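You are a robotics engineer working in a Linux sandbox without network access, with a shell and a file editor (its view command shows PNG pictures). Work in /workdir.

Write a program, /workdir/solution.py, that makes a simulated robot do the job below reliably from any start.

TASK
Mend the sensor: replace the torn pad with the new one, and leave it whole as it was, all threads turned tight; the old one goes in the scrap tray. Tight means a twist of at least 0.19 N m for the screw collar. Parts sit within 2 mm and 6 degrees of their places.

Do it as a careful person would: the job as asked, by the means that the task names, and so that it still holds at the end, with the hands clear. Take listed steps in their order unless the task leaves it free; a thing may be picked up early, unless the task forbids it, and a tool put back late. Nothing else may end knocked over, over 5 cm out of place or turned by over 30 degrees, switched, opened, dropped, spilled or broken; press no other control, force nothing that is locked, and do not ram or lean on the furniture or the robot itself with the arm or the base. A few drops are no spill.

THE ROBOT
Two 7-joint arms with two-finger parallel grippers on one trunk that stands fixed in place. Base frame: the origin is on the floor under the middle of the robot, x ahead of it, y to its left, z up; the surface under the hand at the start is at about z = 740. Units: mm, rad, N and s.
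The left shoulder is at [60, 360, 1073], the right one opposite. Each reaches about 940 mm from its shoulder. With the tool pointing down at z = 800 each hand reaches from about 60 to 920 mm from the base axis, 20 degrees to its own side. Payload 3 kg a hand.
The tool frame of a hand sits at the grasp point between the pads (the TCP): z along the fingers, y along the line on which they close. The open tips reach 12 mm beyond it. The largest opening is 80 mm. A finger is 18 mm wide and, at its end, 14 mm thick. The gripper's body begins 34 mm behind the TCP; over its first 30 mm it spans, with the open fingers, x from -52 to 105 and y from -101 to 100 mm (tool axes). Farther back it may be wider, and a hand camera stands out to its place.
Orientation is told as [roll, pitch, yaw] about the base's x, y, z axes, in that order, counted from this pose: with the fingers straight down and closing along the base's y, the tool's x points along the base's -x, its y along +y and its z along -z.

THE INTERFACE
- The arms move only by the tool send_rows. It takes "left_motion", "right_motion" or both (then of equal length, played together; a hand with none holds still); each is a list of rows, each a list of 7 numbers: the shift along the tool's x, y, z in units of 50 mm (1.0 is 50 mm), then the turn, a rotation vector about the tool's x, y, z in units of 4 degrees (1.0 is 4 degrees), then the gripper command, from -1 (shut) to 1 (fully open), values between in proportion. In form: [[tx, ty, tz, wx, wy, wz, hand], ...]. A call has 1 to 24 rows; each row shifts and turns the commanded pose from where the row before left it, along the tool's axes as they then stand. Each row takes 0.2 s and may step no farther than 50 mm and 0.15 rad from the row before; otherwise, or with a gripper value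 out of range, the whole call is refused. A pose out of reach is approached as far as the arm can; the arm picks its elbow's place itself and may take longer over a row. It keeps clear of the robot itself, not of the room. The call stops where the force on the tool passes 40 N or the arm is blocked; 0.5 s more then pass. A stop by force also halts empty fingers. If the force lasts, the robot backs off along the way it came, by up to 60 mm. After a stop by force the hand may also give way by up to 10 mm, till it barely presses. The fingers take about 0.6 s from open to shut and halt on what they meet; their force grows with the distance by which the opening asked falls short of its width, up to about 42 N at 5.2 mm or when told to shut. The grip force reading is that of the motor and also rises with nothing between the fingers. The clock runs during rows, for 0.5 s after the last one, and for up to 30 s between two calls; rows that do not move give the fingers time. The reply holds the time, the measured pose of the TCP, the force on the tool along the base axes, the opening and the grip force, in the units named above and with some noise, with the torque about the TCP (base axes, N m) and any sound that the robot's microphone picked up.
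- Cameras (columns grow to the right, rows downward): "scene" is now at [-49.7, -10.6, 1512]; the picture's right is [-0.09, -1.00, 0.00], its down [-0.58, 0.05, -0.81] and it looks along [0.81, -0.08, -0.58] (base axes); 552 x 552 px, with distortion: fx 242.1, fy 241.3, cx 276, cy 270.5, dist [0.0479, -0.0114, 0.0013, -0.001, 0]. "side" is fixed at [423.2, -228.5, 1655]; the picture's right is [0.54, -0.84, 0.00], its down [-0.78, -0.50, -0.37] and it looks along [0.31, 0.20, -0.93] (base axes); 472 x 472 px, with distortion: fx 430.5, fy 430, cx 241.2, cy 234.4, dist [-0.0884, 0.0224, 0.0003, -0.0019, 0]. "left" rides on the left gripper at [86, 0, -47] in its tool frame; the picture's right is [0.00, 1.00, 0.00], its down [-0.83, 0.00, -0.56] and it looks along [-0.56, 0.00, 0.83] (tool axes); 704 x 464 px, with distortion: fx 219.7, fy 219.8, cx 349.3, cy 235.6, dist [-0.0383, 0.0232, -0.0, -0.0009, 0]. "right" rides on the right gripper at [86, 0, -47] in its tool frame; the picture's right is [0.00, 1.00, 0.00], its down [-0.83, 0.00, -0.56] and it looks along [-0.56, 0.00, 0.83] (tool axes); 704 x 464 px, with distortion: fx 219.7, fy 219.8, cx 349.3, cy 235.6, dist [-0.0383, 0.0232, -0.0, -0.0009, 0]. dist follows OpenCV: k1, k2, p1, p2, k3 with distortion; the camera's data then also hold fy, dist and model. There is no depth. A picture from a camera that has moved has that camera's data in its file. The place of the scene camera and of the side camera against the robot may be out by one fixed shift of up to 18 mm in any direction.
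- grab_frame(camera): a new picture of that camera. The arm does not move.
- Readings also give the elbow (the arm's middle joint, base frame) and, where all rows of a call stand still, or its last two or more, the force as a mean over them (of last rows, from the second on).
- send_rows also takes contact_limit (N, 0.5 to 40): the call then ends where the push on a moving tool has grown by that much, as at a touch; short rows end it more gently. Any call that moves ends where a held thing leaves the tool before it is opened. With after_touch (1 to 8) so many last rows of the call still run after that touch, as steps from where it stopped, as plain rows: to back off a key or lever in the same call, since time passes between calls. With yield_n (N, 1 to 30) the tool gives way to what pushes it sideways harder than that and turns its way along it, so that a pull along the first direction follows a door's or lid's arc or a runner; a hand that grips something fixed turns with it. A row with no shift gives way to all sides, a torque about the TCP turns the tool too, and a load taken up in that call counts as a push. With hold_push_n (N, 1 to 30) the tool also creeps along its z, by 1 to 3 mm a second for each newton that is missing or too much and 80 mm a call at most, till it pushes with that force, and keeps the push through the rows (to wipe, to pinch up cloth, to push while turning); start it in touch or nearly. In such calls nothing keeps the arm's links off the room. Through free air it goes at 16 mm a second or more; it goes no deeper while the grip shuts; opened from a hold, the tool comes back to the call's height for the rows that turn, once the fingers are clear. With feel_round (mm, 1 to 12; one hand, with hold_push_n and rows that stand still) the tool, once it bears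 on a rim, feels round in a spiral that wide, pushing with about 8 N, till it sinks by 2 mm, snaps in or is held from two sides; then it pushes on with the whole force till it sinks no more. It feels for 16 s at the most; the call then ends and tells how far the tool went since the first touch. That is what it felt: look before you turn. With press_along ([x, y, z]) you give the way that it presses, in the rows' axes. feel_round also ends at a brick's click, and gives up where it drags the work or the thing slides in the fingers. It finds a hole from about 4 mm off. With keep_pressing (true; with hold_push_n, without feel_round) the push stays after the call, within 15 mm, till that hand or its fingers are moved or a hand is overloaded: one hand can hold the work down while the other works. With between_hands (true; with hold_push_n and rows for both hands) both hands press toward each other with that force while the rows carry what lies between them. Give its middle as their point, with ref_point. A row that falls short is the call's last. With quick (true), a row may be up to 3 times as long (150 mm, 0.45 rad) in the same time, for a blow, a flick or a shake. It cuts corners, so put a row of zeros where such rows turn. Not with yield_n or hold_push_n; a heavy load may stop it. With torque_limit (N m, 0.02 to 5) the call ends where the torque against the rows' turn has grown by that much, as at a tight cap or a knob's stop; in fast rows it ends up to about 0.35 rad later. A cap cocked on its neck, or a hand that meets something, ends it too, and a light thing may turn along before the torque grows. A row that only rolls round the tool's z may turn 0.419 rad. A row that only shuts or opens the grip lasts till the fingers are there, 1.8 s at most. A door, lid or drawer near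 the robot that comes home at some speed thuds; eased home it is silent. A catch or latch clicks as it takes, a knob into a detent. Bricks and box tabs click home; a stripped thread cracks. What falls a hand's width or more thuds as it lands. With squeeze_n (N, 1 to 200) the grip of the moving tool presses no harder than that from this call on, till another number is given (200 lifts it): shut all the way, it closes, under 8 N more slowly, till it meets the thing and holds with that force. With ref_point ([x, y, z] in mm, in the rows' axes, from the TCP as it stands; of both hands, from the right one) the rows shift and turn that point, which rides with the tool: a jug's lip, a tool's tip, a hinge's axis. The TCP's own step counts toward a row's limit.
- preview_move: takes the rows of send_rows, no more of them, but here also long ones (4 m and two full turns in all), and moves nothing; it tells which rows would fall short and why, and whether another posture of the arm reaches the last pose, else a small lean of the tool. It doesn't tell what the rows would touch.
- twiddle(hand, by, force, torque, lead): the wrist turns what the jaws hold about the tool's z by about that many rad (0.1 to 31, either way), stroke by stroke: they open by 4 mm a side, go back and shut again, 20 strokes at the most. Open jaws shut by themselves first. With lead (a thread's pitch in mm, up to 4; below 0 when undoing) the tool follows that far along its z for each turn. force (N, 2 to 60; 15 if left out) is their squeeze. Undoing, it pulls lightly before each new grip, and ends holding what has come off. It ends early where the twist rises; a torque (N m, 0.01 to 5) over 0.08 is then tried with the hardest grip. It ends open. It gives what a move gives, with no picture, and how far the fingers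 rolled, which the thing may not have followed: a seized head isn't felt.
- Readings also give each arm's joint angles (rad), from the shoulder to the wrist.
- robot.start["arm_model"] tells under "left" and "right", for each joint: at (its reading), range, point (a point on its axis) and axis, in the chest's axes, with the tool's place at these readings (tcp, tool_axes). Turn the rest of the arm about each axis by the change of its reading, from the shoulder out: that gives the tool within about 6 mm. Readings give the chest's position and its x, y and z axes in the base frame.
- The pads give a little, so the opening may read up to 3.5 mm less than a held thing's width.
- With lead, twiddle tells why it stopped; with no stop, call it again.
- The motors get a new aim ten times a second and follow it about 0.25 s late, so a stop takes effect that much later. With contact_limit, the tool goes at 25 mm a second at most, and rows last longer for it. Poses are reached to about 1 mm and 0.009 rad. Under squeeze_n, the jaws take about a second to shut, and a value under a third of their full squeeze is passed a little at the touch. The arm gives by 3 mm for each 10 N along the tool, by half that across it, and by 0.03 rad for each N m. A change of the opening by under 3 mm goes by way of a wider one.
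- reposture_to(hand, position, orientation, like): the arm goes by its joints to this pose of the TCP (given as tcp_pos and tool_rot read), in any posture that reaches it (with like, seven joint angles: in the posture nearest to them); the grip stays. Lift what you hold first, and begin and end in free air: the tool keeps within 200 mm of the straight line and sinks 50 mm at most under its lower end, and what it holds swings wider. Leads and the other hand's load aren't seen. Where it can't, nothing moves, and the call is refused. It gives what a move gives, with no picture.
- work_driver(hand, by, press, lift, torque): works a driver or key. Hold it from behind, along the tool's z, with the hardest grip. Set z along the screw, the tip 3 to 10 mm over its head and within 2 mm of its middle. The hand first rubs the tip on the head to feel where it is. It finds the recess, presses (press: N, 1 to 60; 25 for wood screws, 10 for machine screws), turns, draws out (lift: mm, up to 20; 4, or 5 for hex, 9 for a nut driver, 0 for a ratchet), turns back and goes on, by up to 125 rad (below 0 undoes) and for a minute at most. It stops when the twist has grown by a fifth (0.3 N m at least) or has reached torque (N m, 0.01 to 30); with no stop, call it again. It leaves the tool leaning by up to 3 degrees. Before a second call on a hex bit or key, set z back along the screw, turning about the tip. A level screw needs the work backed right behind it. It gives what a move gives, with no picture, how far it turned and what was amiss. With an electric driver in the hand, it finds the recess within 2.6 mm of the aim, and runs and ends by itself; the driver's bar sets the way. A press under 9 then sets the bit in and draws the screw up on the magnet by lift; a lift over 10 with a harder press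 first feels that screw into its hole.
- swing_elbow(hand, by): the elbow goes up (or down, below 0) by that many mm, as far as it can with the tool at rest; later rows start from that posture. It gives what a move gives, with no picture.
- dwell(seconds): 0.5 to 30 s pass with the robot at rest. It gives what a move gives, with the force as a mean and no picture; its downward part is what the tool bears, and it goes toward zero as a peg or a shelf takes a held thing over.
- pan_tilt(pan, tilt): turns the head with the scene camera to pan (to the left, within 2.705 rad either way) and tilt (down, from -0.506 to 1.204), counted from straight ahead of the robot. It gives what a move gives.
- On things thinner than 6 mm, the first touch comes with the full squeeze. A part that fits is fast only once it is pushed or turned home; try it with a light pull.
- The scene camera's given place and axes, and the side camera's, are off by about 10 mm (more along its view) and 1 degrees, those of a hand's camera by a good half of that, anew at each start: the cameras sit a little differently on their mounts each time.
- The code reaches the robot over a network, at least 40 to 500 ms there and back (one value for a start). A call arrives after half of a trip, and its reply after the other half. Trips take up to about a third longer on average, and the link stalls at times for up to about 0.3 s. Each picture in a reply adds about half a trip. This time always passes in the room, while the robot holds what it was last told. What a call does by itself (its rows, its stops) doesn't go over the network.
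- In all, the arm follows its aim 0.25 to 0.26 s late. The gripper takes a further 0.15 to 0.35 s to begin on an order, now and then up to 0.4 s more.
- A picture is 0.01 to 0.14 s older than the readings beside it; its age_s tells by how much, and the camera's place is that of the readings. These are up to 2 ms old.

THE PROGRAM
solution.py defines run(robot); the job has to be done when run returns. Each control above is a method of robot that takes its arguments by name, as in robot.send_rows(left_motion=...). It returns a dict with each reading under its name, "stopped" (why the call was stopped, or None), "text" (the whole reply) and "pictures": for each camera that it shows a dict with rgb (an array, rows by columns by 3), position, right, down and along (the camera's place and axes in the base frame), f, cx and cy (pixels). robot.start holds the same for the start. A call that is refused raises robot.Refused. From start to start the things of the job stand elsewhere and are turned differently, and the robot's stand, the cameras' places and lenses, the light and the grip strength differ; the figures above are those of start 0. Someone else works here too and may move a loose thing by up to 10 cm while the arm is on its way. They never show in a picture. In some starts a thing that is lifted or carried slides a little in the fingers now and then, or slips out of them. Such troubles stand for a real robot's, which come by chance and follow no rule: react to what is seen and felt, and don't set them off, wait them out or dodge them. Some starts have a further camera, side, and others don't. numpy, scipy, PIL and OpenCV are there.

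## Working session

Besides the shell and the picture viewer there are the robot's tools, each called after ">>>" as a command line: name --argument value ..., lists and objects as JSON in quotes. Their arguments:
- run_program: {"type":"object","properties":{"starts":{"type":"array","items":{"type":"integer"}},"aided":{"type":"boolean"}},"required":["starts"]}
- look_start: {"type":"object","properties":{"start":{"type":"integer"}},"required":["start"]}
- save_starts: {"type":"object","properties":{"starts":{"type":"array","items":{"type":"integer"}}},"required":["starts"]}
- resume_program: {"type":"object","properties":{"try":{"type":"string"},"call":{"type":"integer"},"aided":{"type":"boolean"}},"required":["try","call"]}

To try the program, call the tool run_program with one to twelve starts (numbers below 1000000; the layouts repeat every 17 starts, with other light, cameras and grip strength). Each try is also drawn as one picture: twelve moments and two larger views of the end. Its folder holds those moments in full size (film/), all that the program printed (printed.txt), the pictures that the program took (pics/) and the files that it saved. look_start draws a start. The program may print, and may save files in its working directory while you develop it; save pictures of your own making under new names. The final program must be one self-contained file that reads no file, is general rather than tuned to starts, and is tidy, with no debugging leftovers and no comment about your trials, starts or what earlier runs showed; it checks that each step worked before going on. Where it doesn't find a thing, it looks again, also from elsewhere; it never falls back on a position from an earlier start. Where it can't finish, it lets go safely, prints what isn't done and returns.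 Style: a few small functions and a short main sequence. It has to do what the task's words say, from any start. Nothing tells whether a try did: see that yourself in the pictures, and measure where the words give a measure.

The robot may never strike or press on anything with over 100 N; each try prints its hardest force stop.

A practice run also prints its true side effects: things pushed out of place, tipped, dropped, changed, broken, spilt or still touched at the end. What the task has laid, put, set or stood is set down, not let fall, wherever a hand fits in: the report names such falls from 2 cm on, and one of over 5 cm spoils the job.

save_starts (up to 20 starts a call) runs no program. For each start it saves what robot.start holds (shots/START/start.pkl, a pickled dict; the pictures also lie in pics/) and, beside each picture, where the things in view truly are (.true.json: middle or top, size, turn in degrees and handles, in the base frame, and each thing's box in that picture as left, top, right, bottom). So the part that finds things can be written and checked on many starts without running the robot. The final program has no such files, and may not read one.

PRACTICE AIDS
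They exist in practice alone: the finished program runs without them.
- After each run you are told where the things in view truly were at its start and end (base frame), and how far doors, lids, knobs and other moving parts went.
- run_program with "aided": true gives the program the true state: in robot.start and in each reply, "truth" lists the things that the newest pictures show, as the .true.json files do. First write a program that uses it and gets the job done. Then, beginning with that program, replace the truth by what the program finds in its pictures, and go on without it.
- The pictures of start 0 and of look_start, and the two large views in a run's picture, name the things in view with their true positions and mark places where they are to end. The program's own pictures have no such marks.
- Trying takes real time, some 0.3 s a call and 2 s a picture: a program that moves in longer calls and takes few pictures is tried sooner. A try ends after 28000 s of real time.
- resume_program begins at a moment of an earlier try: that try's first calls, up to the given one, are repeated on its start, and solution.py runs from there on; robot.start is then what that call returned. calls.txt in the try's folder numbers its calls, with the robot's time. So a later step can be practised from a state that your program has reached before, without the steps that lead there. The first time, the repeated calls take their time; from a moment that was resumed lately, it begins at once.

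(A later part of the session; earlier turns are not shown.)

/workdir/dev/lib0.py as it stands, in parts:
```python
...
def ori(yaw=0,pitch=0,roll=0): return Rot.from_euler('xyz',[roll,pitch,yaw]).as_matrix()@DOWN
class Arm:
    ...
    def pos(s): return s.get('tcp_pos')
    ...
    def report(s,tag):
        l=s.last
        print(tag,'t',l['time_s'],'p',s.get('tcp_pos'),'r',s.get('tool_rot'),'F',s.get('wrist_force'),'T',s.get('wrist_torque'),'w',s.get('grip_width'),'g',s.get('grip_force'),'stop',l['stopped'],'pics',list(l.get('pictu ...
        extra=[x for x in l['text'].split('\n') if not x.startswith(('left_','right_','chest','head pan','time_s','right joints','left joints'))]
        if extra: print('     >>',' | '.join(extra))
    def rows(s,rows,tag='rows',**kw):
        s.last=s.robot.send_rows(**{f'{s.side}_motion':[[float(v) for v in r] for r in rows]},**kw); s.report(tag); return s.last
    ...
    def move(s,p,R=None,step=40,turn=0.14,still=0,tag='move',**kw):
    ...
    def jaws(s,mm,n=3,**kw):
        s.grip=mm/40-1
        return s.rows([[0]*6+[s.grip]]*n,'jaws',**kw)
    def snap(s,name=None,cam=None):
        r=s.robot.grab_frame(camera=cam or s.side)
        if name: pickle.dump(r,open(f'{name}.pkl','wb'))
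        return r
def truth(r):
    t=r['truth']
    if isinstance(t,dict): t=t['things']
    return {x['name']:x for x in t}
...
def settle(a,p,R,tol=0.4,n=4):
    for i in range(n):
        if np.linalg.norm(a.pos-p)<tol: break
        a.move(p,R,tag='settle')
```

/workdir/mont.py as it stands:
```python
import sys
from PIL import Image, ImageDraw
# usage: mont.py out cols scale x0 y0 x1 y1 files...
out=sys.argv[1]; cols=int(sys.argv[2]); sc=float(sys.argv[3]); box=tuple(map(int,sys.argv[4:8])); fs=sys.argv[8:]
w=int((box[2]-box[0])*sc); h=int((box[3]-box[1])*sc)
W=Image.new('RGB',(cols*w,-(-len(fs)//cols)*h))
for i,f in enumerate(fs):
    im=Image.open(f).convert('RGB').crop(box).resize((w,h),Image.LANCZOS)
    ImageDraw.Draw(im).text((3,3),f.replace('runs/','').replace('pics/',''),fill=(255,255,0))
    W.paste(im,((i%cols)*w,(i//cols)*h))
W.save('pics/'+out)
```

```bash
cd /workdir; R=$(ls -d runs/* | tail -1); cat $R/printed.txt | grep -v 'new pad'; python3 mont.py m1.png 4 1.9 220 100 480 440 $(ls $R/pics/*_right.png | tail -13 | head -12)
```

```text
move t 2.4 p [ 720.8 -148.4  880.3] r [-0.002  0.002  0.   ] F [-0.5 -0.5  0.4] T [-0.04 -0.01  0.01] w 79.8 g 0.1 stop None pics []
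test t 4.9 p [ 720.6 -148.2  879.9] r [-0.002  0.     0.353] F [ 0.3 -0.8 -0.3] T [ 0.02 -0.01 -0.02] w 70.1 g 0.0 stop None pics []
test t 6.2 p [ 719.6 -149.4  879.7] r [-0.003  0.     0.703] F [0.3 0.3 0.4] T [ 0.02  0.   -0.04] w 70.1 g 0.1 stop None pics []
test t 7.3 p [ 719.5 -148.6  879.8] r [-0.004  0.002  1.056] F [ 0.1 -0.5 -0.8] T [-0.05 -0.02  0.  ] w 70.1 g 0.1 stop None pics []
refused [0, 0, 0.2, 0, 0, 5, 0.75] row 1 steps farther than a row can; nothing moved
every row is in reach
move t 13.1 p [ 720.  -150.9  849. ] r [ 0.002  0.    -1.581] F [ 0.8 -0.1 -0.3] T [-0.03  0.03 -0.03] w 70.1 g 0.0 stop None pics []
move t 14.8 p [ 720.2 -151.6  806.8] r [ 0.002 -0.002 -1.571] F [-0.4 -0.4  0.6] T [-0.02 -0.01  0.  ] w 70.1 g 0.1 stop None pics []
settle t 16.0 p [ 720.2 -150.1  805.9] r [ 0.    -0.002 -1.569] F [0.2 0.3 0.3] T [-0.02  0.03  0.01] w 70.1 g 0.1 stop None pics []
jaws t 18.2 p [ 720.1 -150.1  806. ] r [ 0.    -0.002 -1.569] F [ 0.2  0.4 -0.2] T [-0.01 -0.02  0.01] w 57.6 g 42.5 stop None pics []
turn t 21.4 p [ 719.9 -149.9  806.9] r [0.   0.   1.58] F [-1.2 -3.7  1.5] T [-0.17  0.05  0.02] w 57.6 g 42.3 stop None pics []
      * clamp ring [720.0, -150.0, 810.0] -90.0 0 [806.0, 815.0]
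      * screw collar [720.0, -150.0, 803.0] 90.0 0 [787.0, 820.0]
      * torn pad [720.0, -150.0, 807.0] -90.0 0 [792.0, 822.0]
jaws t 23.8 p [ 719.9 -149.9  806.9] r [0.   0.   1.58] F [ 0.   0.5 -0.3] T [ 0.   -0.01  0.  ] w 69.7 g 0.0 stop None pics []
back t 26.6 p [ 720.1 -149.4  806.2] r [ 0.     0.005 -1.572] F [-1.   0.3  0.7] T [0.   0.02 0.03] w 69.7 g 0.0 stop None pics []
move t 27.8 p [ 720.1 -150.5  806.8] r [ 0.    -0.003 -1.563] F [0.7 0.8 0. ] T [-0.02  0.02  0.  ] w 69.7 g 0.1 stop None pics []
jaws t 29.8 p [ 720.  -150.3  806.6] r [ 0.    -0.003 -1.563] F [ 0.8 -1.   1.1] T [-0.03  0.01 -0.04] w 57.9 g 24.4 stop None pics []
turn t 33.0 p [ 720.  -149.8  807.6] r [-0.002  0.003  1.578] F [-0.4  0.  -0.4] T [ 0.02 -0.05  0.03] w 57.9 g 24.1 stop None pics []
      * clamp ring [720.0, -150.0, 810.0] -90.0 0 [806.0, 815.0]
      * screw collar [720.0, -150.0, 804.0] -90.0 0 [787.0, 820.0]
      * torn pad [720.0, -150.0, 807.0] -90.0 0 [792.0, 822.0]
jaws t 34.6 p [ 720.  -149.8  807.6] r [-0.002  0.003  1.578] F [ 0.5  0.  -0.1] T [0.04 0.01 0.02] w 69.9 g 0.0 stop None pics []
back t 37.4 p [ 719.3 -149.   807. ] r [-0.004  0.002 -1.574] F [ 1.  -0.2  0.4] T [-0.01 -0.01  0.  ] w 69.9 g 0.0 stop None pics []
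move t 38.7 p [ 720.3 -151.4  808. ] r [-0.003  0.002 -1.566] F [ 0.6 -0.4  0.1] T [ 0.03 -0.03  0.  ] w 69.9 g 0.1 stop None pics []
settle t 39.9 p [ 720.4 -150.3  808.2] r [ 0.006 -0.009 -1.566] F [-0.4 -0.3  0.9] T [-0.03 -0.02 -0.02] w 69.9 g 0.0 stop None pics []
settle t 41.2 p [ 720.2 -148.9  807.1] r [-0.004  0.002 -1.564] F [ 0.5  0.2 -0.4] T [-0.04  0.02 -0.02] w 69.9 g 0.1 stop None pics []
jaws t 43.1 p [ 720.  -149.3  807.2] r [-0.003  0.002 -1.572] F [-0.8 -0.4  0.4] T [0.01 0.04 0.03] w 57.8 g 25.0 stop None pics []
turn t 46.3 p [ 720.  -150.8  807.8] r [-0.002 -0.002  1.576] F [-2.1 -2.9 -1.8] T [-0.01 -0.1   0.07] w 57.8 g 25.4 stop None pics []
      * clamp ring [720.0, -150.0, 810.0] -90.0 0 [806.0, 815.0]
      * screw collar [720.0, -150.0, 805.0] 91.0 0 [788.0, 821.0]
      * torn pad [720.0, -150.0, 807.0] -90.0 0 [792.0, 822.0]
jaws t 47.9 p [ 720.1 -148.9  808.4] r [-0.002 -0.002  1.576] F [-0.3  0.7  0.3] T [ 0.   -0.01  0.  ] w 69.8 g 0.1 stop None pics []
back t 50.7 p [ 719.6 -148.5  808.7] r [-0.005  0.    -1.574] F [-1.1  0.8 -0.4] T [-0.08 -0.04  0.03] w 69.8 g 0.1 stop None pics []
move t 52.0 p [ 720.3 -150.4  808.3] r [ 0.005  0.002 -1.569] F [-0.9 -0.5 -0.2] T [ 0.   -0.01  0.02] w 69.8 g 0.1 stop None pics []
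jaws t 53.8 p [ 719.9 -150.5  808.2] r [ 0.003  0.002 -1.569] F [-4.  -0.3  0.1] T [-0.01  0.   -0.03] w 57.8 g 25.4 stop None pics []
turn t 57.0 p [ 720.  -149.7  808.9] r [ 0.002 -0.003  1.578] F [-2.9 -0.2  0.5] T [0.   0.24 0.  ] w 57.8 g 25.5 stop None pics []
      * clamp ring [720.0, -150.0, 810.0] -90.0 0 [806.0, 815.0]
      * screw collar [720.0, -150.0, 805.0] -89.0 0 [789.0, 822.0]
      * torn pad [720.0, -150.0, 807.0] -90.0 0 [792.0, 822.0]
jaws t 58.8 p [ 720.9 -150.   808.9] r [-0.007 -0.002  1.578] F [ 0.1  0.3 -0.3] T [ 0.   -0.03  0.  ] w 69.8 g 0.0 stop None pics []
back t 61.7 p [ 720.  -150.   809.2] r [ 0.002  0.    -1.57 ] F [-0.9  1.2 -0.6] T [ 0.   -0.02  0.04] w 69.8 g 0.0 stop None pics []
move t 62.9 p [ 720.2 -150.6  808.6] r [ 0.002  0.002 -1.567] F [ 0.1 -0.2 -0.7] T [-0.02 -0.02  0.  ] w 69.8 g 0.0 stop None pics []
settle t 64.2 p [ 720.3 -150.2  809.6] r [ 0.002  0.002 -1.567] F [-0.4  0.2  0.2] T [ 0.    0.03 -0.02] w 69.8 g 0.0 stop None pics []
jaws t 66.2 p [ 720.1 -150.2  809.6] r [ 0.002  0.002 -1.567] F [0.2 0.2 0.1] T [ 0.    0.01 -0.04] w 57.6 g 24.5 stop None pics []
turn t 69.4 p [ 720.2 -149.9  810.2] r [0.002 0.002 1.573] F [-0.5 -0.4  1.8] T [0.02 0.01 0.03] w 57.6 g 23.7 stop None pics []
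      * clamp ring [720.0, -150.0, 810.0] -90.0 0 [806.0, 815.0]
      * screw collar [720.0, -150.0, 806.0] 91.0 0 [790.0, 823.0]
      * torn pad [720.0, -150.0, 807.0] -90.0 0 [792.0, 822.0]
pull t 71.2 p [ 720.2 -149.9  810.2] r [0.002 0.002 1.573] F [-0.5 -0.3  0.4] T [-0.01  0.    0.04] w 57.6 g 23.7 stop stopped in row 4 (right hand): the force on the tool changed by as much as was asked; the commanded pose now lies on the row's line, as far along as the tool got pics []
     >> stopped in row 4 (right hand): the force on the tool changed by as much as was asked; the commanded pose now lies on the row's line, as far along as the tool got
      * clamp ring [720.0, -150.0, 810.0] -90.0 0 [806.0, 815.0]
      * screw collar [720.0, -150.0, 806.0] 91.0 0 [790.0, 823.0]
      * torn pad [720.0, -150.0, 807.0] -90.0 0 [792.0, 822.0]
jaws t 72.8 p [ 720.2 -149.9  810.2] r [0.002 0.002 1.573] F [-0.2  0.2  0.1] T [-0.01  0.03  0.01] w 69.9 g 0.0 stop None pics []
back t 75.8 p [ 720.1 -149.6  811. ] r [-0.002  0.004 -1.567] F [-0.1  0.7 -0.2] T [-0.02  0.03 -0.01] w 69.9 g 0.0 stop None pics []
move t 77.0 p [ 720.3 -150.3  809.9] r [-0.002 -0.005 -1.574] F [-0.1 -0.3  0.3] T [ 0.01 -0.01  0.  ] w 69.9 g 0.0 stop None pics []
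jaws t 78.8 p [ 720.  -150.3  809.8] r [-0.002 -0.005 -1.574] F [ 2.1  1.2 -1. ] T [0.07 0.29 0.01] w 57.8 g 26.1 stop None pics []
turn t 82.0 p [ 719.7 -150.3  810.8] r [-0.002  0.005  1.573] F [-0.5  2.4  0.9] T [ 0.06 -0.06  0.02] w 57.8 g 25.5 stop None pics []
      * clamp ring [720.0, -150.0, 810.0] -90.0 0 [806.0, 815.0]
      * screw collar [720.0, -150.0, 807.0] -88.0 0 [790.0, 824.0]
      * torn pad [720.0, -150.0, 807.0] -90.0 0 [792.0, 822.0]
pull t 84.6 p [ 720.4 -149.4  817.2] r [-0.003  0.007  1.573] F [ 0.2  0.9 -1.5] T [-0.02 -0.02 -0.02] w 57.8 g 25.5 stop None pics []
      * clamp ring [720.0, -150.0, 810.0] -90.0 0 [806.0, 815.0]
      * screw collar [720.0, -150.0, 814.0] -89.0 0 [797.0, 830.0]
      * torn pad [720.0, -150.0, 807.0] -90.0 0 [792.0, 822.0]
move t 86.7 p [ 719.5 -150.2  861.5] r [-0.003  0.009  1.573] F [ 0.7 -0.3 -0.1] T [ 0.01  0.04 -0.01] w 57.8 g 24.7 stop None pics []
      * clamp ring [720.0, -150.0, 810.0] -90.0 0 [806.0, 815.0]
      * screw collar [720.0, -151.0, 857.0] -89.0 0 [841.0, 874.0]
      * torn pad [720.0, -150.0, 807.0] -90.0 0 [792.0, 822.0]
move t 90.9 p [ 719.2 -152.   859.8] r [ 0.007 -0.002  0.004] F [ 0.2  1.2 -0.6] T [-0.04 -0.02  0.02] w 57.8 g 24.7 stop None pics []
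      * clamp ring [720.0, -150.0, 810.0] -90.0 0 [806.0, 815.0]
      * screw collar [719.0, -152.0, 856.0] -179.0 1 [839.0, 873.0]
      * torn pad [720.0, -150.0, 807.0] -90.0 0 [792.0, 822.0]
```

View /workdir/pics/m1.png

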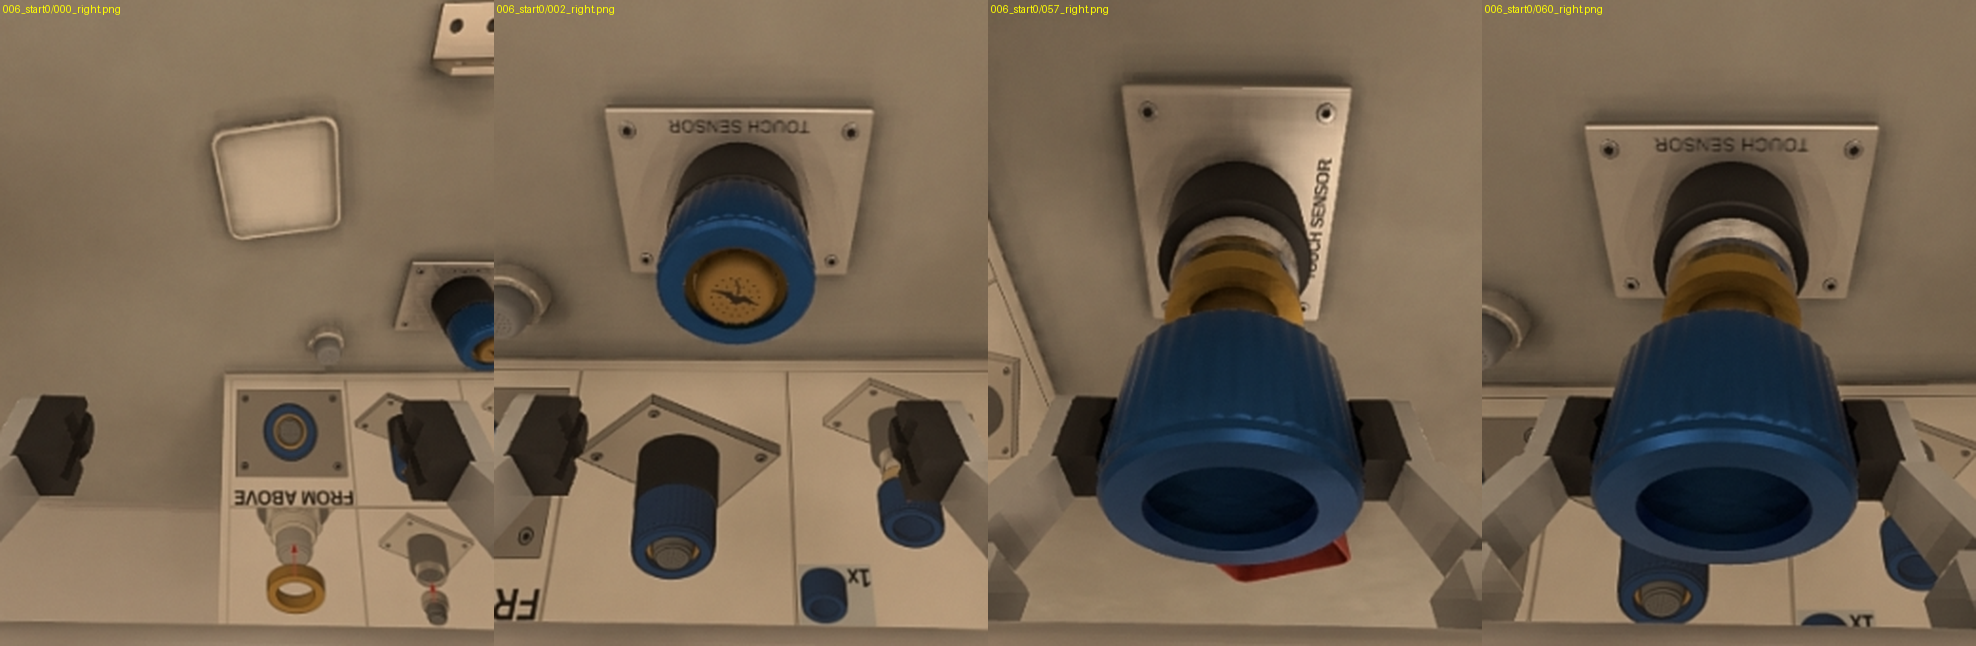

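```bash
cd /workdir; cat >> dev/lib0.py <<'E'
_log=open('log.txt','w',buffering=1)
import builtins
def print(*a): builtins.print(*a,file=_log)
def show(r,names=('screw collar','clamp ring','torn pad','new pad')):
    print('      *',' '.join(f"{n[:6]}{[int(v) for v in t['centre']]}y{t['yaw']:.0f}t{t['tilt']}" for n,t in truth(r).items() if n in names))
E
sed -i "s/'stop',l\['stopped'\],'pics',list(l.get('pictures',{})))/'STOP' if l['stopped'] else '')/" dev/lib0.py
cat dev/lib0.py dev/e5.py > solution.py
```

```text
(no output)
```

>>> resume_program --try "006_start0" --call 45 --aided true

```text
start 0: the program ran to its end; ended at 155 s after 41 calls; force stops 0; side effects: ts torn is still touched; picture: runs/007_start0/film.png
truly, at the start (base frame, mm): new pad middle [783.0, -282.0, 755.0], turned 145.0 degrees; clamp ring middle [720.0, -150.0, 810.0], turned -90.0 degrees; screw collar middle [720.0, -150.0, 802.0], turned -90.0 degrees; torn pad middle [720.0, -150.0, 807.0], turned -90.0 degrees; scrap top [698.0, 128.0, 744.0], turned -62.0 degrees; spares dish middle [592.0, -343.0, 747.0], turned -81.0 degrees; cradle bracket middle [480.0, -210.0, 760.0], turned 91.0 degrees; scrap tray middle [698.0, 128.0, 754.0], turned -62.0 degrees
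truly, at the end (base frame, mm): new pad middle [783.0, -282.0, 755.0], turned 145.0 degrees; clamp ring middle [610.0, -189.0, 744.0], turned -90.0 degrees; screw collar middle [599.0, -80.0, 756.0], turned -179.0 degrees; torn pad middle [714.0, -150.0, 840.0], turned -112.0 degrees; scrap top [698.0, 128.0, 744.0], turned -62.0 degrees; touch sensor leaflet middle [934.0, -184.0, 873.0], turned -89.0 degrees; spares dish middle [592.0, -343.0, 747.0], turned -81.0 degrees; cradle bracket middle [480.0, -210.0, 760.0], turned 91.0 degrees; scrap tray middle [698.0, 128.0, 754.0], turned -62.0 degrees
```

```bash
cd /workdir; R=$(ls -d runs/* | tail -1); cat $R/log.txt | cut -c1-170; python3 mont.py m1.png 4 1.9 220 100 480 440 $(ls $R/pics/*_right.png | tail -13 | head -12)
```

```text
move t 93.6 p [599.9 -81.  861.9] r [0.    0.    0.002] F [ 0.1  0.6 -0.5] T [0.   0.04 0.01] w 57.7 g 25.3 
move t 95.3 p [599.7 -77.8 768.5] r [0.002 0.    0.002] F [ 0.4  0.  -1.1] T [-0.03 -0.01 -0.02] w 57.7 g 24.8 
down t 97.5 p [600.7 -79.7 759.4] r [0.002 0.002 0.002] F [ 0.2 -0.9 -1.1] T [-0.03 -0.02 -0.01] w 57.7 g 24.8 STOP
     >> stopped in row 6 (right hand): the force on the tool changed by as much as was asked; the commanded pose now lies on the row's line, as far along as the tool got
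      * new pa[783, -282, 755]y145t0 clamp [720, -150, 810]y-90t0 screw [600, -80, 756]y-179t0 torn p[720, -150, 807]y-90t0
jaws t 99.0 p [599.7 -79.5 759.4] r [0.002 0.002 0.002] F [ 0.6 -0.3 -0.6] T [0.   0.02 0.03] w 79.8 g 0.0 
move t 100.6 p [598.7 -79.2 850.8] r [0.002 0.    0.002] F [-0.4  0.2 -0.4] T [0.   0.01 0.03] w 79.8 g 0.0 
move t 103.5 p [ 760.7 -149.6  851.1] r [-0.002 -0.002 -0.004] F [0.9 0.3 0.3] T [0.01 0.   0.02] w 79.8 g 0.0 
move t 106.4 p [ 720.5 -149.5  844.1] r [-0.001  0.     0.003] F [-0.3  0.2  0.1] T [ 0.04  0.02 -0.02] w 79.8 g 0.0 
jaws t 109.2 p [ 720.6 -149.5  844.3] r [-0.001  0.     0.003] F [-0.4  0.3 -0.5] T [0.01 0.01 0.01] w 59.7 g 0.0 
move t 110.7 p [ 720.6 -151.   815.9] r [-0.002  0.002 -0.005] F [-0.3  0.1  0.6] T [0.   0.02 0.02] w 59.8 g 0.0 
settle t 111.8 p [ 719.4 -149.6  816. ] r [-0.002  0.002 -0.002] F [ 0.2  0.8 -0.4] T [-0.02  0.   -0.01] w 59.8 g 0.0 
settle t 113.0 p [ 720.6 -150.7  815.8] r [-0.002  0.004  0.007] F [-0.3  0.   0.4] T [0.04 0.01 0.03] w 59.8 g 0.0 
      * new pa[783, -282, 755]y145t0 clamp [720, -150, 810]y-90t0 screw [599, -80, 756]y-179t0 torn p[720, -150, 807]y-90t0
jaws t 116.4 p [ 720.6 -150.5  815.9] r [-0.002  0.002  0.007] F [-0.1  0.2 -0.9] T [-0.01 -0.03  0.02] w 44.8 g 12.4 
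      * new pa[783, -282, 755]y145t0 clamp [720, -151, 810]y-90t0 screw [599, -80, 756]y-179t0 torn p[720, -150, 807]y-90t0
pull t 120.6 p [ 720.6 -150.7  839.3] r [-0.002  0.002  0.007] F [-0.5 -0.3  0.1] T [ 0.   -0.01  0.  ] w 44.8 g 12.0 
      * new pa[783, -282, 755]y145t0 clamp [720, -150, 834]y-90t0 screw [599, -80, 756]y-179t0 torn p[720, -150, 807]y-90t0
move t 122.7 p [ 719.  -149.5  859.8] r [ 0.007 -0.007 -0.002] F [-0.2  0.2 -0.9] T [ 0.   -0.01  0.02] w 44.8 g 12.0 
move t 124.5 p [ 610.1 -192.3  861. ] r [-0.002  0.    -0.003] F [ 0.6  0.1 -0.1] T [ 0.   -0.01  0.01] w 44.8 g 12.3 
move t 126.3 p [ 610.3 -188.1  755.8] r [-0.002  0.005  0.002] F [-0.1  0.  -0.6] T [0.01 0.01 0.04] w 44.8 g 12.9 
down t 128.1 p [ 610.4 -188.9  752.3] r [-0.002  0.005  0.005] F [0.5 0.1 0.4] T [0.01 0.03 0.01] w 44.8 g 11.9 STOP
     >> stopped in row 4 (right hand): the force on the tool changed by as much as was asked; the commanded pose now lies on the row's line, as far along as the tool got
      * new pa[783, -282, 755]y145t0 clamp [610, -189, 747]y-90t0 screw [599, -80, 756]y-179t0 torn p[720, -150, 807]y-90t0
jaws t 130.4 p [ 610.  -188.4  752.4] r [-0.002  0.005  0.005] F [-0.3 -1.  -1.1] T [-0.02 -0.01  0.02] w 59.7 g 0.0 
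      * new pa[783, -282, 755]y145t0 clamp [610, -189, 744]y-90t0 screw [599, -80, 756]y-179t0 torn p[720, -150, 807]y-90t0
move t 132.8 p [ 608.7 -188.6  851.5] r [ 0.     0.002 -0.003] F [ 0.1 -0.3 -0.5] T [-0.01  0.   -0.05] w 59.7 g 0.1 
move t 134.7 p [ 761.  -150.7  850.1] r [-0.002  0.005 -0.002] F [-0.8  0.2  0.4] T [ 0.01  0.   -0.02] w 59.7 g 0.1 
move t 137.0 p [ 720.5 -150.3  844.3] r [-0.002 -0.009  0.005] F [-0.4 -0.4  0.5] T [ 0.01 -0.02  0.01] w 59.7 g 0.0 
move t 138.4 p [ 720.1 -150.6  817. ] r [ 0.009  0.    -0.004] F [ 0.1  0.1 -0.1] T [-0.01 -0.04 -0.02] w 59.7 g 0.0 
settle t 139.6 p [ 719.9 -149.7  815.5] r [ 0.     0.    -0.002] F [ 0.9 -0.4  0.1] T [-0.03  0.    0.  ] w 59.7 g 0.1 
      * new pa[783, -282, 755]y145t0 clamp [610, -189, 744]y-90t0 screw [599, -80, 756]y-179t0 torn p[720, -150, 807]y-90t0
jaws t 143.3 p [ 720.  -149.6  815.7] r [0.    0.    0.005] F [-0.7 -0.4  0.6] T [ 0.01 -0.04  0.02] w 36.7 g 11.0 
      * new pa[783, -282, 755]y145t0 clamp [610, -189, 744]y-90t0 screw [599, -80, 756]y-179t0 torn p[720, -150, 807]y-90t0
pull t 146.9 p [ 719.2 -150.   828.6] r [0.    0.    0.005] F [0.3 0.1 0.4] T [-0.01 -0.01  0.01] w 28.5 g 0.0 STOP
     >> stopped in row 9 (right hand): the held thing left the tool; the commanded pose is now the measured one
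      * new pa[783, -282, 755]y145t0 clamp [610, -189, 744]y-90t0 screw [599, -80, 756]y-179t0 torn p[719, -150, 807]y-116t0
move t 149.0 p [ 759.2 -151.5  849.5] r [0.    0.003 0.006] F [-0.8  0.6 -0.5] T [ 0.03 -0.02 -0.03] w 26.4 g 11.5 
move t 151.2 p [ 796.2 -148.4  860.5] r [ 0.     0.002 -0.004] F [ 0.9  1.3 -0.1] T [-0.02  0.03  0.03] w 26.4 g 10.7 
move t 153.4 p [ 720.3 -150.6  860.1] r [ 0.    -0.005 -0.002] F [-0.4 -0.2  0.2] T [ 0.01  0.01 -0.03] w 26.4 g 11.3 
```

View /workdir/pics/m1.png

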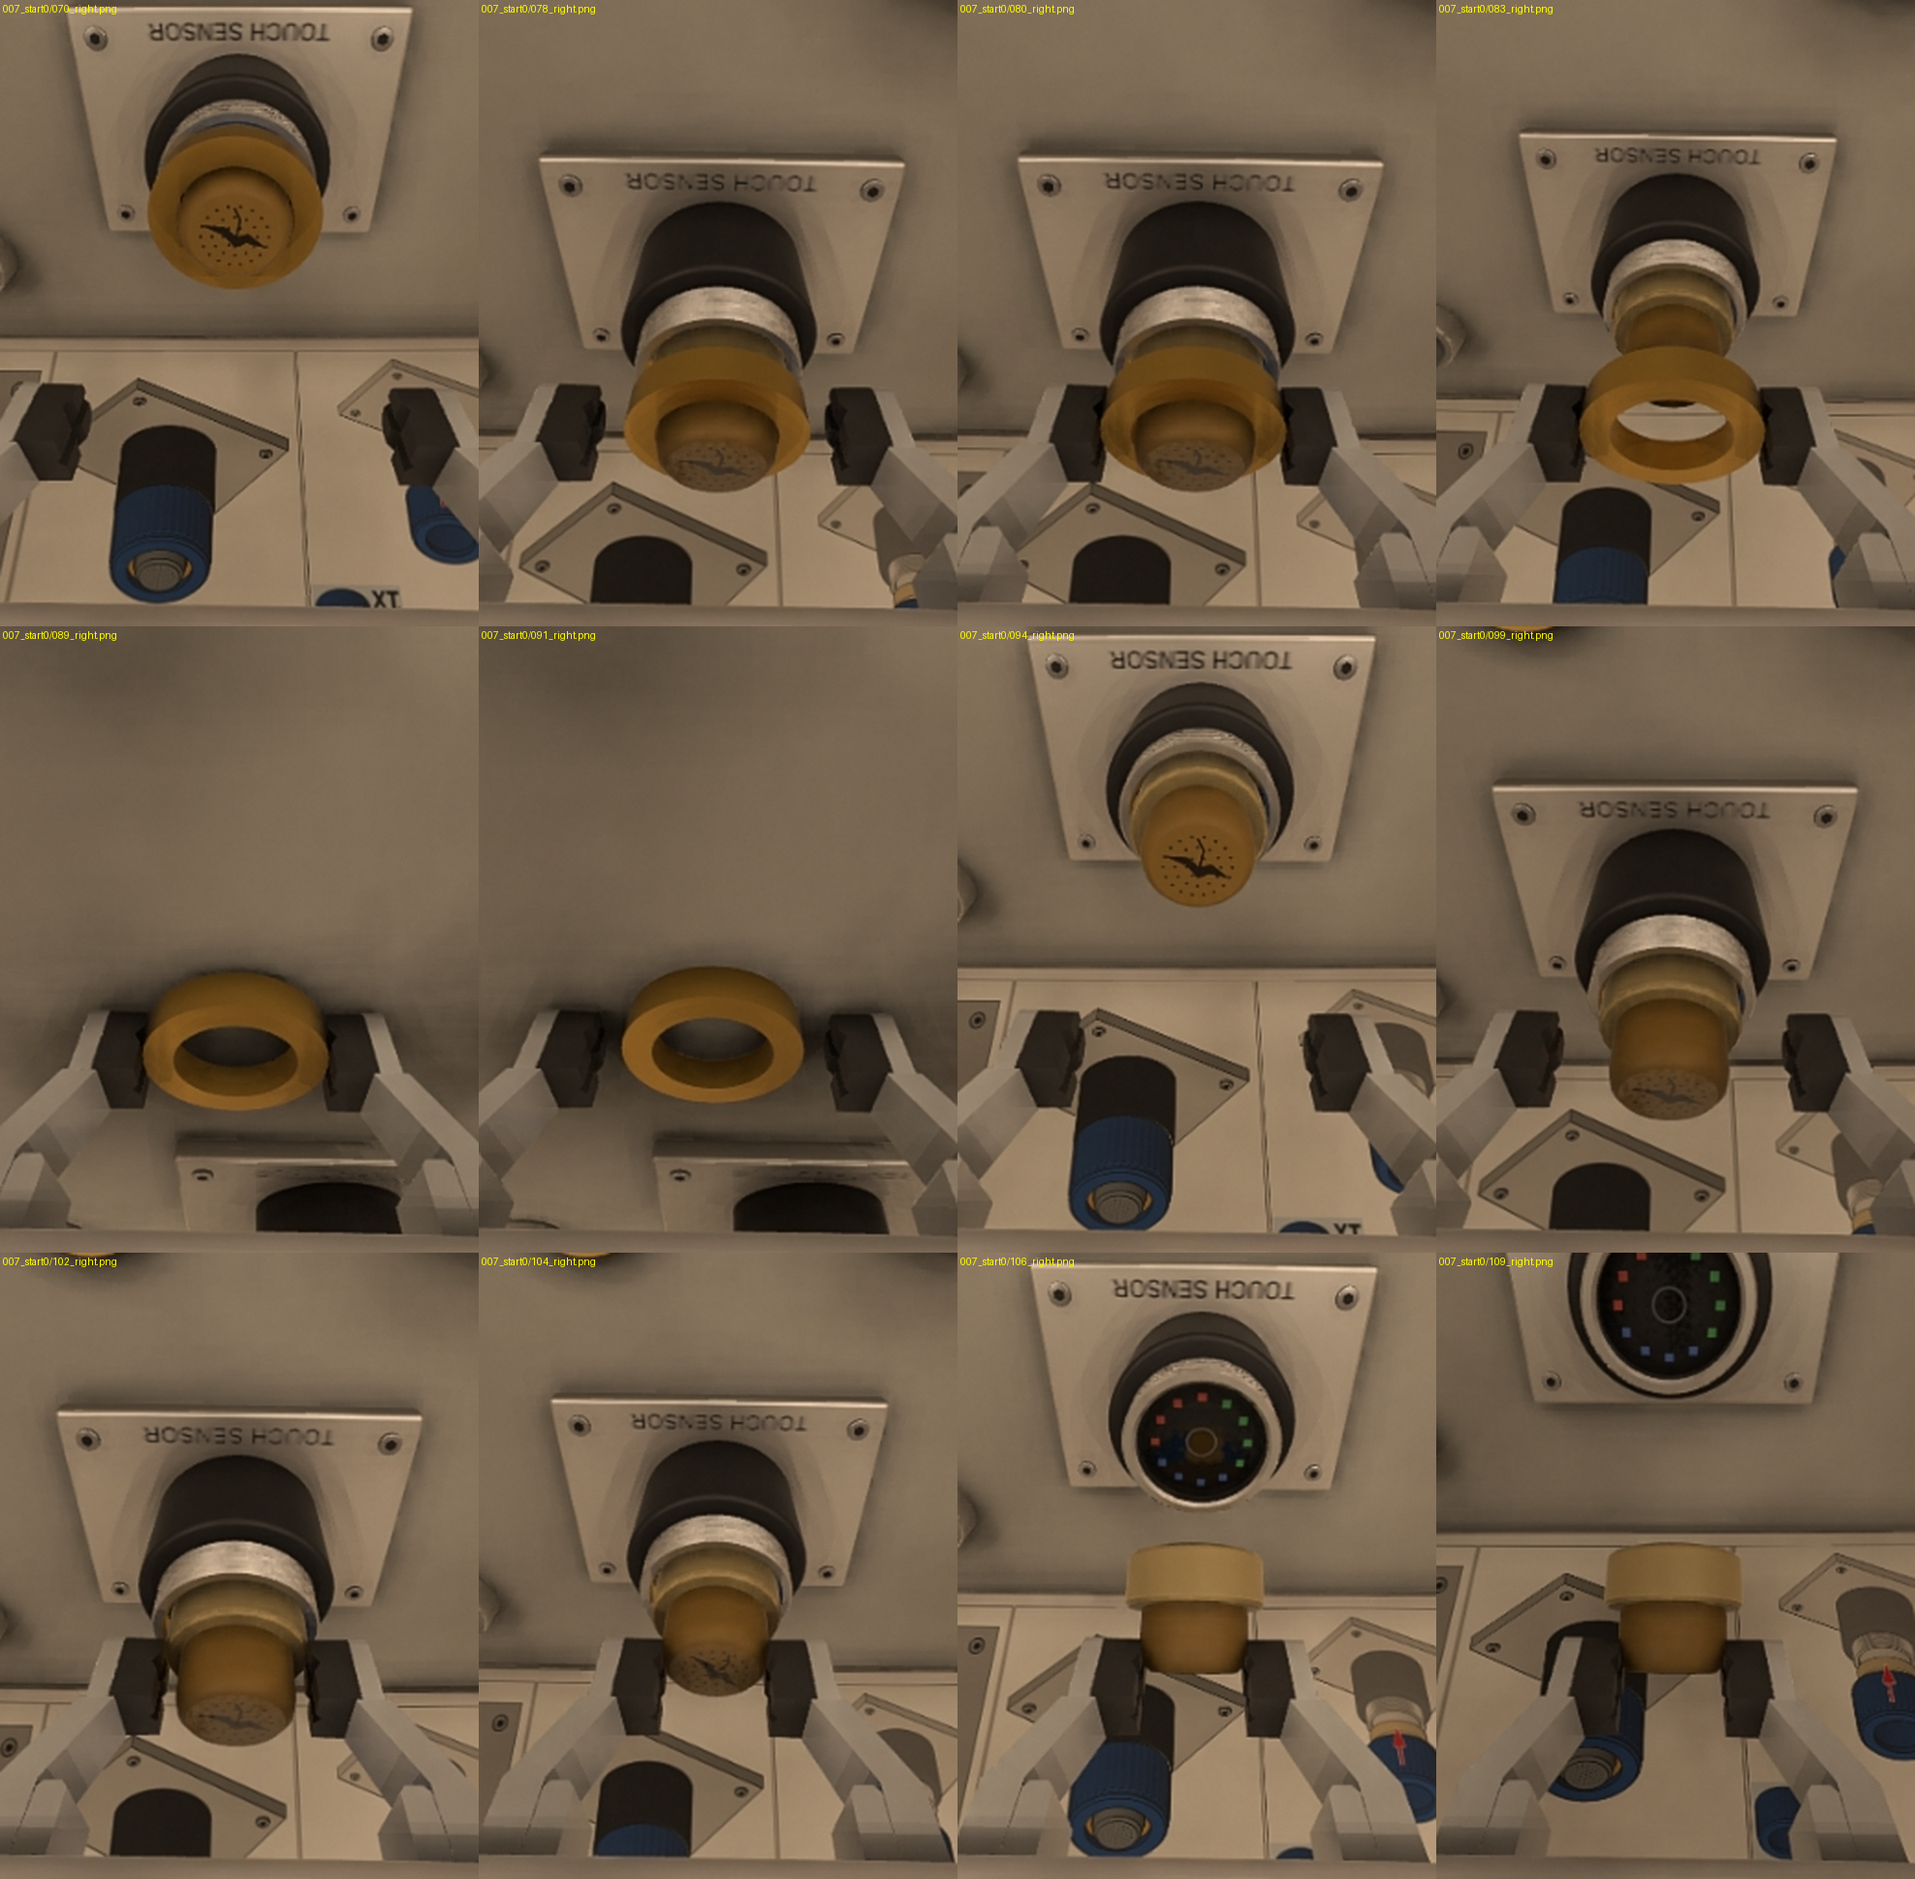

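```bash
cd /workdir; grep -n "13[4-9]\." runs/007_start0/calls.txt; cat > dev/e6.py <<'E'
def down(a,mm,step=1.5,lim=4,tag='down'):
    n=int(np.ceil(mm/step)); a.rows([[0,0,mm/n/50,0,0,0,a.grip]]*n,tag,contact_limit=lim); show(a.last)
def run(robot):
    a=Arm(robot,'right',60/40-1)
    c=np.array([720,-150.]); n=np.array([783,-282.])
    a.move([c[0],c[1],840],ori()); a.jaws(43,1)
    settle(a,[c[0],c[1],840],ori(),0.7,1)
    a.move([c[0],c[1],821],ori()); settle(a,[c[0],c[1],821],ori(),0.7,2)
    down(a,20,1,3,'neck'); a.snap('n1')
    zn=a.pos[2]
    a.rows([[0,0,-1.5/50,0,0,0,a.grip]])
    a.jaws(0,1,squeeze_n=20); zg=a.pos[2]-792
    a.rows([[0,0,-3/50,0,0,0,-1]]*10,'pull',contact_limit=8); show(a.snap('o1'))
    a.move([c[0],c[1],850],ori())
    a.move([690,115,850],ori()); show(a.snap('t1'))
    a.move([690,115,744+zg+6],ori()); down(a,12); show(a.snap('t2'))
    a.jaws(52,1); a.move([690,115,850],ori()); show(a.snap('t3'))
    a.move([n[0],n[1],850],ori()); a.jaws(60,1)
    a.move([n[0],n[1],740+zg],ori(),step=25); settle(a,[n[0],n[1],740+zg],ori(),0.7,2)
    a.jaws(0,1,squeeze_n=20); show(a.snap('p1'))
    a.move([n[0],n[1],840],ori()); a.move([c[0],c[1],840],ori()); show(a.snap('p2'))
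    a.move([c[0]+1.5,c[1],792+zg+10],ori()); settle(a,[c[0]+1.5,c[1],792+zg+10],ori(),0.5,3); show(a.snap('p3'))
    down(a,14,1,4,'insert'); a.snap('p4')
    a.jaws(52,1); show(a.last)
    a.move([c[0]+20,c[1],850],ori()); show(a.snap('p5'))
E
cat dev/lib0.py dev/e6.py > solution.py
```

```text
71:71 134.7 s send_rows
72:72 135.3 s grab_frame
73:73 137.0 s send_rows
74:74 138.4 s send_rows
75:75 139.6 s send_rows
```

>>> resume_program --try "007_start0" --call 73 --aided true

```text
start 0: the program ran to its end; ended at 204 s after 40 calls; force stops 0; side effects: none; picture: runs/008_start0/film.png
truly, at the start (base frame, mm): new pad middle [783.0, -282.0, 755.0], turned 145.0 degrees; clamp ring middle [720.0, -150.0, 810.0], turned -90.0 degrees; screw collar middle [720.0, -150.0, 802.0], turned -90.0 degrees; torn pad middle [720.0, -150.0, 807.0], turned -90.0 degrees; scrap top [698.0, 128.0, 744.0], turned -62.0 degrees; spares dish middle [592.0, -343.0, 747.0], turned -81.0 degrees; cradle bracket middle [480.0, -210.0, 760.0], turned 91.0 degrees; scrap tray middle [698.0, 128.0, 754.0], turned -62.0 degrees
truly, at the end (base frame, mm): new pad middle [720.0, -150.0, 807.0], turned 144.0 degrees; clamp ring middle [611.0, -188.0, 744.0], turned -90.0 degrees; screw collar middle [599.0, -80.0, 756.0], turned -179.0 degrees; torn pad middle [688.0, 118.0, 759.0], turned -90.0 degrees; scrap top [698.0, 128.0, 744.0], turned -62.0 degrees; touch sensor leaflet middle [934.0, -184.0, 873.0], turned -89.0 degrees; spares dish middle [592.0, -343.0, 747.0], turned -81.0 degrees; cradle bracket middle [480.0, -210.0, 760.0], turned 91.0 degrees; scrap tray middle [698.0, 128.0, 754.0], turned -62.0 degrees
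```

```bash
cd /workdir; R=$(ls -d runs/* | tail -1); cat $R/log.txt | cut -c1-130; python3 mont.py m1.png 5 1.6 230 140 470 430 $(ls $R/pics/*_right.png | tail -10)
```

```text
move t 138.3 p [ 720.4 -150.7  839.5] r [0.009 0.    0.007] F [-0.7 -0.4  0.3] T [ 0.   -0.01  0.01] w 59.8 g 0.0 
jaws t 141.4 p [ 720.3 -150.7  839.4] r [0.009 0.    0.007] F [0.  0.  0.3] T [ 0.02  0.   -0.03] w 44.1 g 0.0 
settle t 143.2 p [ 719.9 -149.1  839.5] r [-0.005  0.002  0.   ] F [-0.2 -0.3  0.1] T [-0.03 -0.04 -0.02] w 44.1 g 0.1 
move t 144.5 p [ 719.8 -151.2  821.6] r [0.003 0.    0.   ] F [ 0.  -0.5  0.5] T [ 0.   -0.02 -0.01] w 43.1 g 0.1 
settle t 145.7 p [ 720.  -149.8  821.3] r [0.003 0.    0.   ] F [-0.6  0.  -0.8] T [ 0.01 -0.01 -0.02] w 43.1 g 0.0 
neck t 149.6 p [ 719.8 -149.6  809.3] r [0.002 0.    0.   ] F [0.  0.3 0.3] T [-0.03  0.01  0.01] w 43.1 g 0.0 STOP
     >> stopped in row 15 (right hand): the force on the tool changed by as much as was asked; the commanded pose now lies on the 
      * new pa[783, -282, 755]y145t0 clamp [611, -188, 744]y-90t0 screw [599, -80, 756]y-179t0 torn p[720, -150, 807]y-90t0
rows t 151.6 p [ 720.  -149.5  810.5] r [0.003 0.    0.   ] F [-0.2 -0.5  0.2] T [ 0.   -0.01 -0.02] w 43.1 g 0.1 
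jaws t 153.8 p [ 719.9 -149.8  810.3] r [-0.003  0.001  0.   ] F [0.6 0.1 0.3] T [ 0.02 -0.02  0.02] w 37.1 g 20.6 
pull t 156.9 p [ 719.9 -149.5  840.2] r [-0.003  0.001  0.   ] F [ 0.3 -0.7  0.6] T [-0.02  0.    0.02] w 37.1 g 20.3 
      * new pa[783, -282, 755]y145t0 clamp [611, -188, 744]y-90t0 screw [599, -80, 756]y-179t0 torn p[720, -149, 837]y-90t0
move t 159.0 p [ 720.9 -149.5  850.7] r [-0.003  0.001  0.   ] F [-0.5  0.5 -1.4] T [0.01 0.02 0.  ] w 37.1 g 20.6 
move t 163.9 p [693.4  84.  850.9] r [ 0.003 -0.002  0.   ] F [0.2 1.  0.5] T [ 0.03  0.   -0.02] w 37.1 g 20.7 
     >> right hand out of reach, approached as far as the arm can: row 7 (row 7: the arm would meet the other arm; short by 28.0 m
      * new pa[783, -282, 755]y145t0 clamp [611, -188, 744]y-90t0 screw [599, -80, 756]y-179t0 torn p[693, 84, 848]y-90t0
move t 167.0 p [689.3 116.5 768.2] r [ 0.003 -0.002  0.   ] F [ 1.   0.7 -0.8] T [ 0.02 -0.03  0.02] w 37.1 g 20.5 
down t 169.6 p [688.6 117.5 762.5] r [ 0.002 -0.002  0.002] F [ 0.2 -0.5  0.3] T [-0.02  0.02 -0.01] w 37.1 g 20.2 STOP
     >> stopped in row 7 (right hand): the force on the tool changed by as much as was asked; the commanded pose now lies on the r
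      * new pa[783, -282, 755]y145t0 clamp [611, -188, 744]y-90t0 screw [599, -80, 756]y-179t0 torn p[689, 117, 759]y-90t0
      * new pa[783, -282, 755]y145t0 clamp [611, -188, 744]y-90t0 screw [599, -80, 756]y-179t0 torn p[689, 117, 759]y-90t0
jaws t 171.9 p [687.8 117.5 762.4] r [ 0.002 -0.002  0.   ] F [-0.6  0.8 -0.2] T [0.01 0.   0.  ] w 52.1 g 0.0 
move t 173.4 p [689.  115.4 809.9] r [ 0.002 -0.002  0.002] F [-0.2 -0.3  0. ] T [ 0.02 -0.02  0.01] w 52.1 g 0.0 
     >> right hand out of reach, approached as far as the arm can: row 2 (row 2: the arm would meet the other arm; short by 10.0 m
      * new pa[783, -282, 755]y145t0 clamp [611, -188, 744]y-90t0 screw [599, -80, 756]y-179t0 torn p[688, 118, 759]y-90t0
move t 177.4 p [ 780.3 -282.1  852.7] r [0.003 0.005 0.   ] F [0.4 0.  0.5] T [-0.01 -0.02  0.  ] w 52.1 g 0.1 
jaws t 178.8 p [ 780.4 -282.7  852.5] r [0.    0.005 0.   ] F [ 0.1 -0.4  0.2] T [ 0.04  0.02 -0.02] w 59.9 g 0.0 
move t 180.7 p [ 785.6 -281.5  759.4] r [ 0.    -0.002 -0.002] F [-0.1  0.1 -0.4] T [ 0.   -0.02 -0.04] w 59.9 g 0.2 
settle t 181.8 p [ 782.5 -281.6  756.9] r [ 0.    -0.002 -0.002] F [-0.5  0.  -0.3] T [-0.01 -0.02 -0.02] w 59.9 g 0.0 
settle t 183.0 p [ 782.1 -281.7  758.1] r [ 0.    -0.002 -0.002] F [-0.1  0.1  0. ] T [ 0.   -0.03  0.03] w 59.9 g 0.1 
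jaws t 185.8 p [ 782.1 -282.1  758.5] r [ 0.     0.    -0.002] F [-0.4 -0.7 -1.1] T [ 0.01  0.   -0.02] w 36.6 g 20.2 
      * new pa[783, -282, 755]y145t0 clamp [611, -188, 744]y-90t0 screw [599, -80, 756]y-179t0 torn p[688, 118, 759]y-90t0
move t 188.2 p [ 783.4 -282.4  838.1] r [ 0.     0.    -0.002] F [-0.6  0.2 -0.6] T [-0.02  0.    0.02] w 36.6 g 20.7 
move t 190.0 p [ 719.5 -149.3  839.1] r [-0.005  0.002  0.003] F [-1.  -0.5  0. ] T [ 0.01 -0.01  0.03] w 36.6 g 20.0 
      * new pa[721, -149, 835]y145t0 clamp [611, -188, 744]y-90t0 screw [599, -80, 756]y-179t0 torn p[688, 118, 759]y-90t0
move t 192.1 p [ 722.  -150.4  820.2] r [ 0.005 -0.001  0.002] F [0.2 0.1 0. ] T [ 0.03 -0.01 -0.02] w 36.6 g 19.7 
settle t 193.2 p [ 721.9 -149.7  821. ] r [-0.004  0.     0.004] F [-0.2 -0.2  0.1] T [-0.03  0.02 -0.02] w 36.6 g 20.0 
settle t 194.6 p [ 721.  -149.7  821.1] r [-0.004  0.    -0.005] F [0.5 0.  0.1] T [-0.01  0.01  0.01] w 36.6 g 20.9 
settle t 195.8 p [ 722.1 -149.7  821. ] r [0.005 0.    0.002] F [-0.3 -1.  -0.4] T [-0.03  0.05 -0.03] w 36.6 g 20.9 
      * new pa[723, -150, 817]y145t0 clamp [611, -188, 744]y-90t0 screw [599, -80, 756]y-179t0 torn p[688, 118, 759]y-90t0
insert t 199.7 p [ 721.5 -150.8  815.6] r [0.005 0.    0.004] F [0.6 0.3 0.2] T [-0.01 -0.03 -0.02] w 36.6 g 20.1 STOP
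     >> stopped in row 10 (right hand): the force on the tool changed by as much as was asked; the commanded pose now lies on the 
      * new pa[722, -151, 812]y145t0 clamp [611, -188, 744]y-90t0 screw [599, -80, 756]y-179t0 torn p[688, 118, 759]y-90t0
jaws t 202.0 p [ 721.5 -150.9  815.6] r [0.005 0.    0.004] F [ 0.7 -0.5  0.3] T [0.   0.04 0.  ] w 51.6 g 0.0 
      * new pa[720, -150, 807]y144t0 clamp [611, -188, 744]y-90t0 screw [599, -80, 756]y-179t0 torn p[688, 118, 759]y-90t0
move t 203.3 p [ 739.6 -149.8  850.1] r [-0.002  0.003 -0.005] F [-0.9 -0.9 -0.1] T [0.   0.02 0.02] w 51.6 g 0.0 
      * new pa[720, -150, 807]y144t0 clamp [611, -188, 744]y-90t0 screw [599, -80, 756]y-179t0 torn p[688, 118, 759]y-90t0
```

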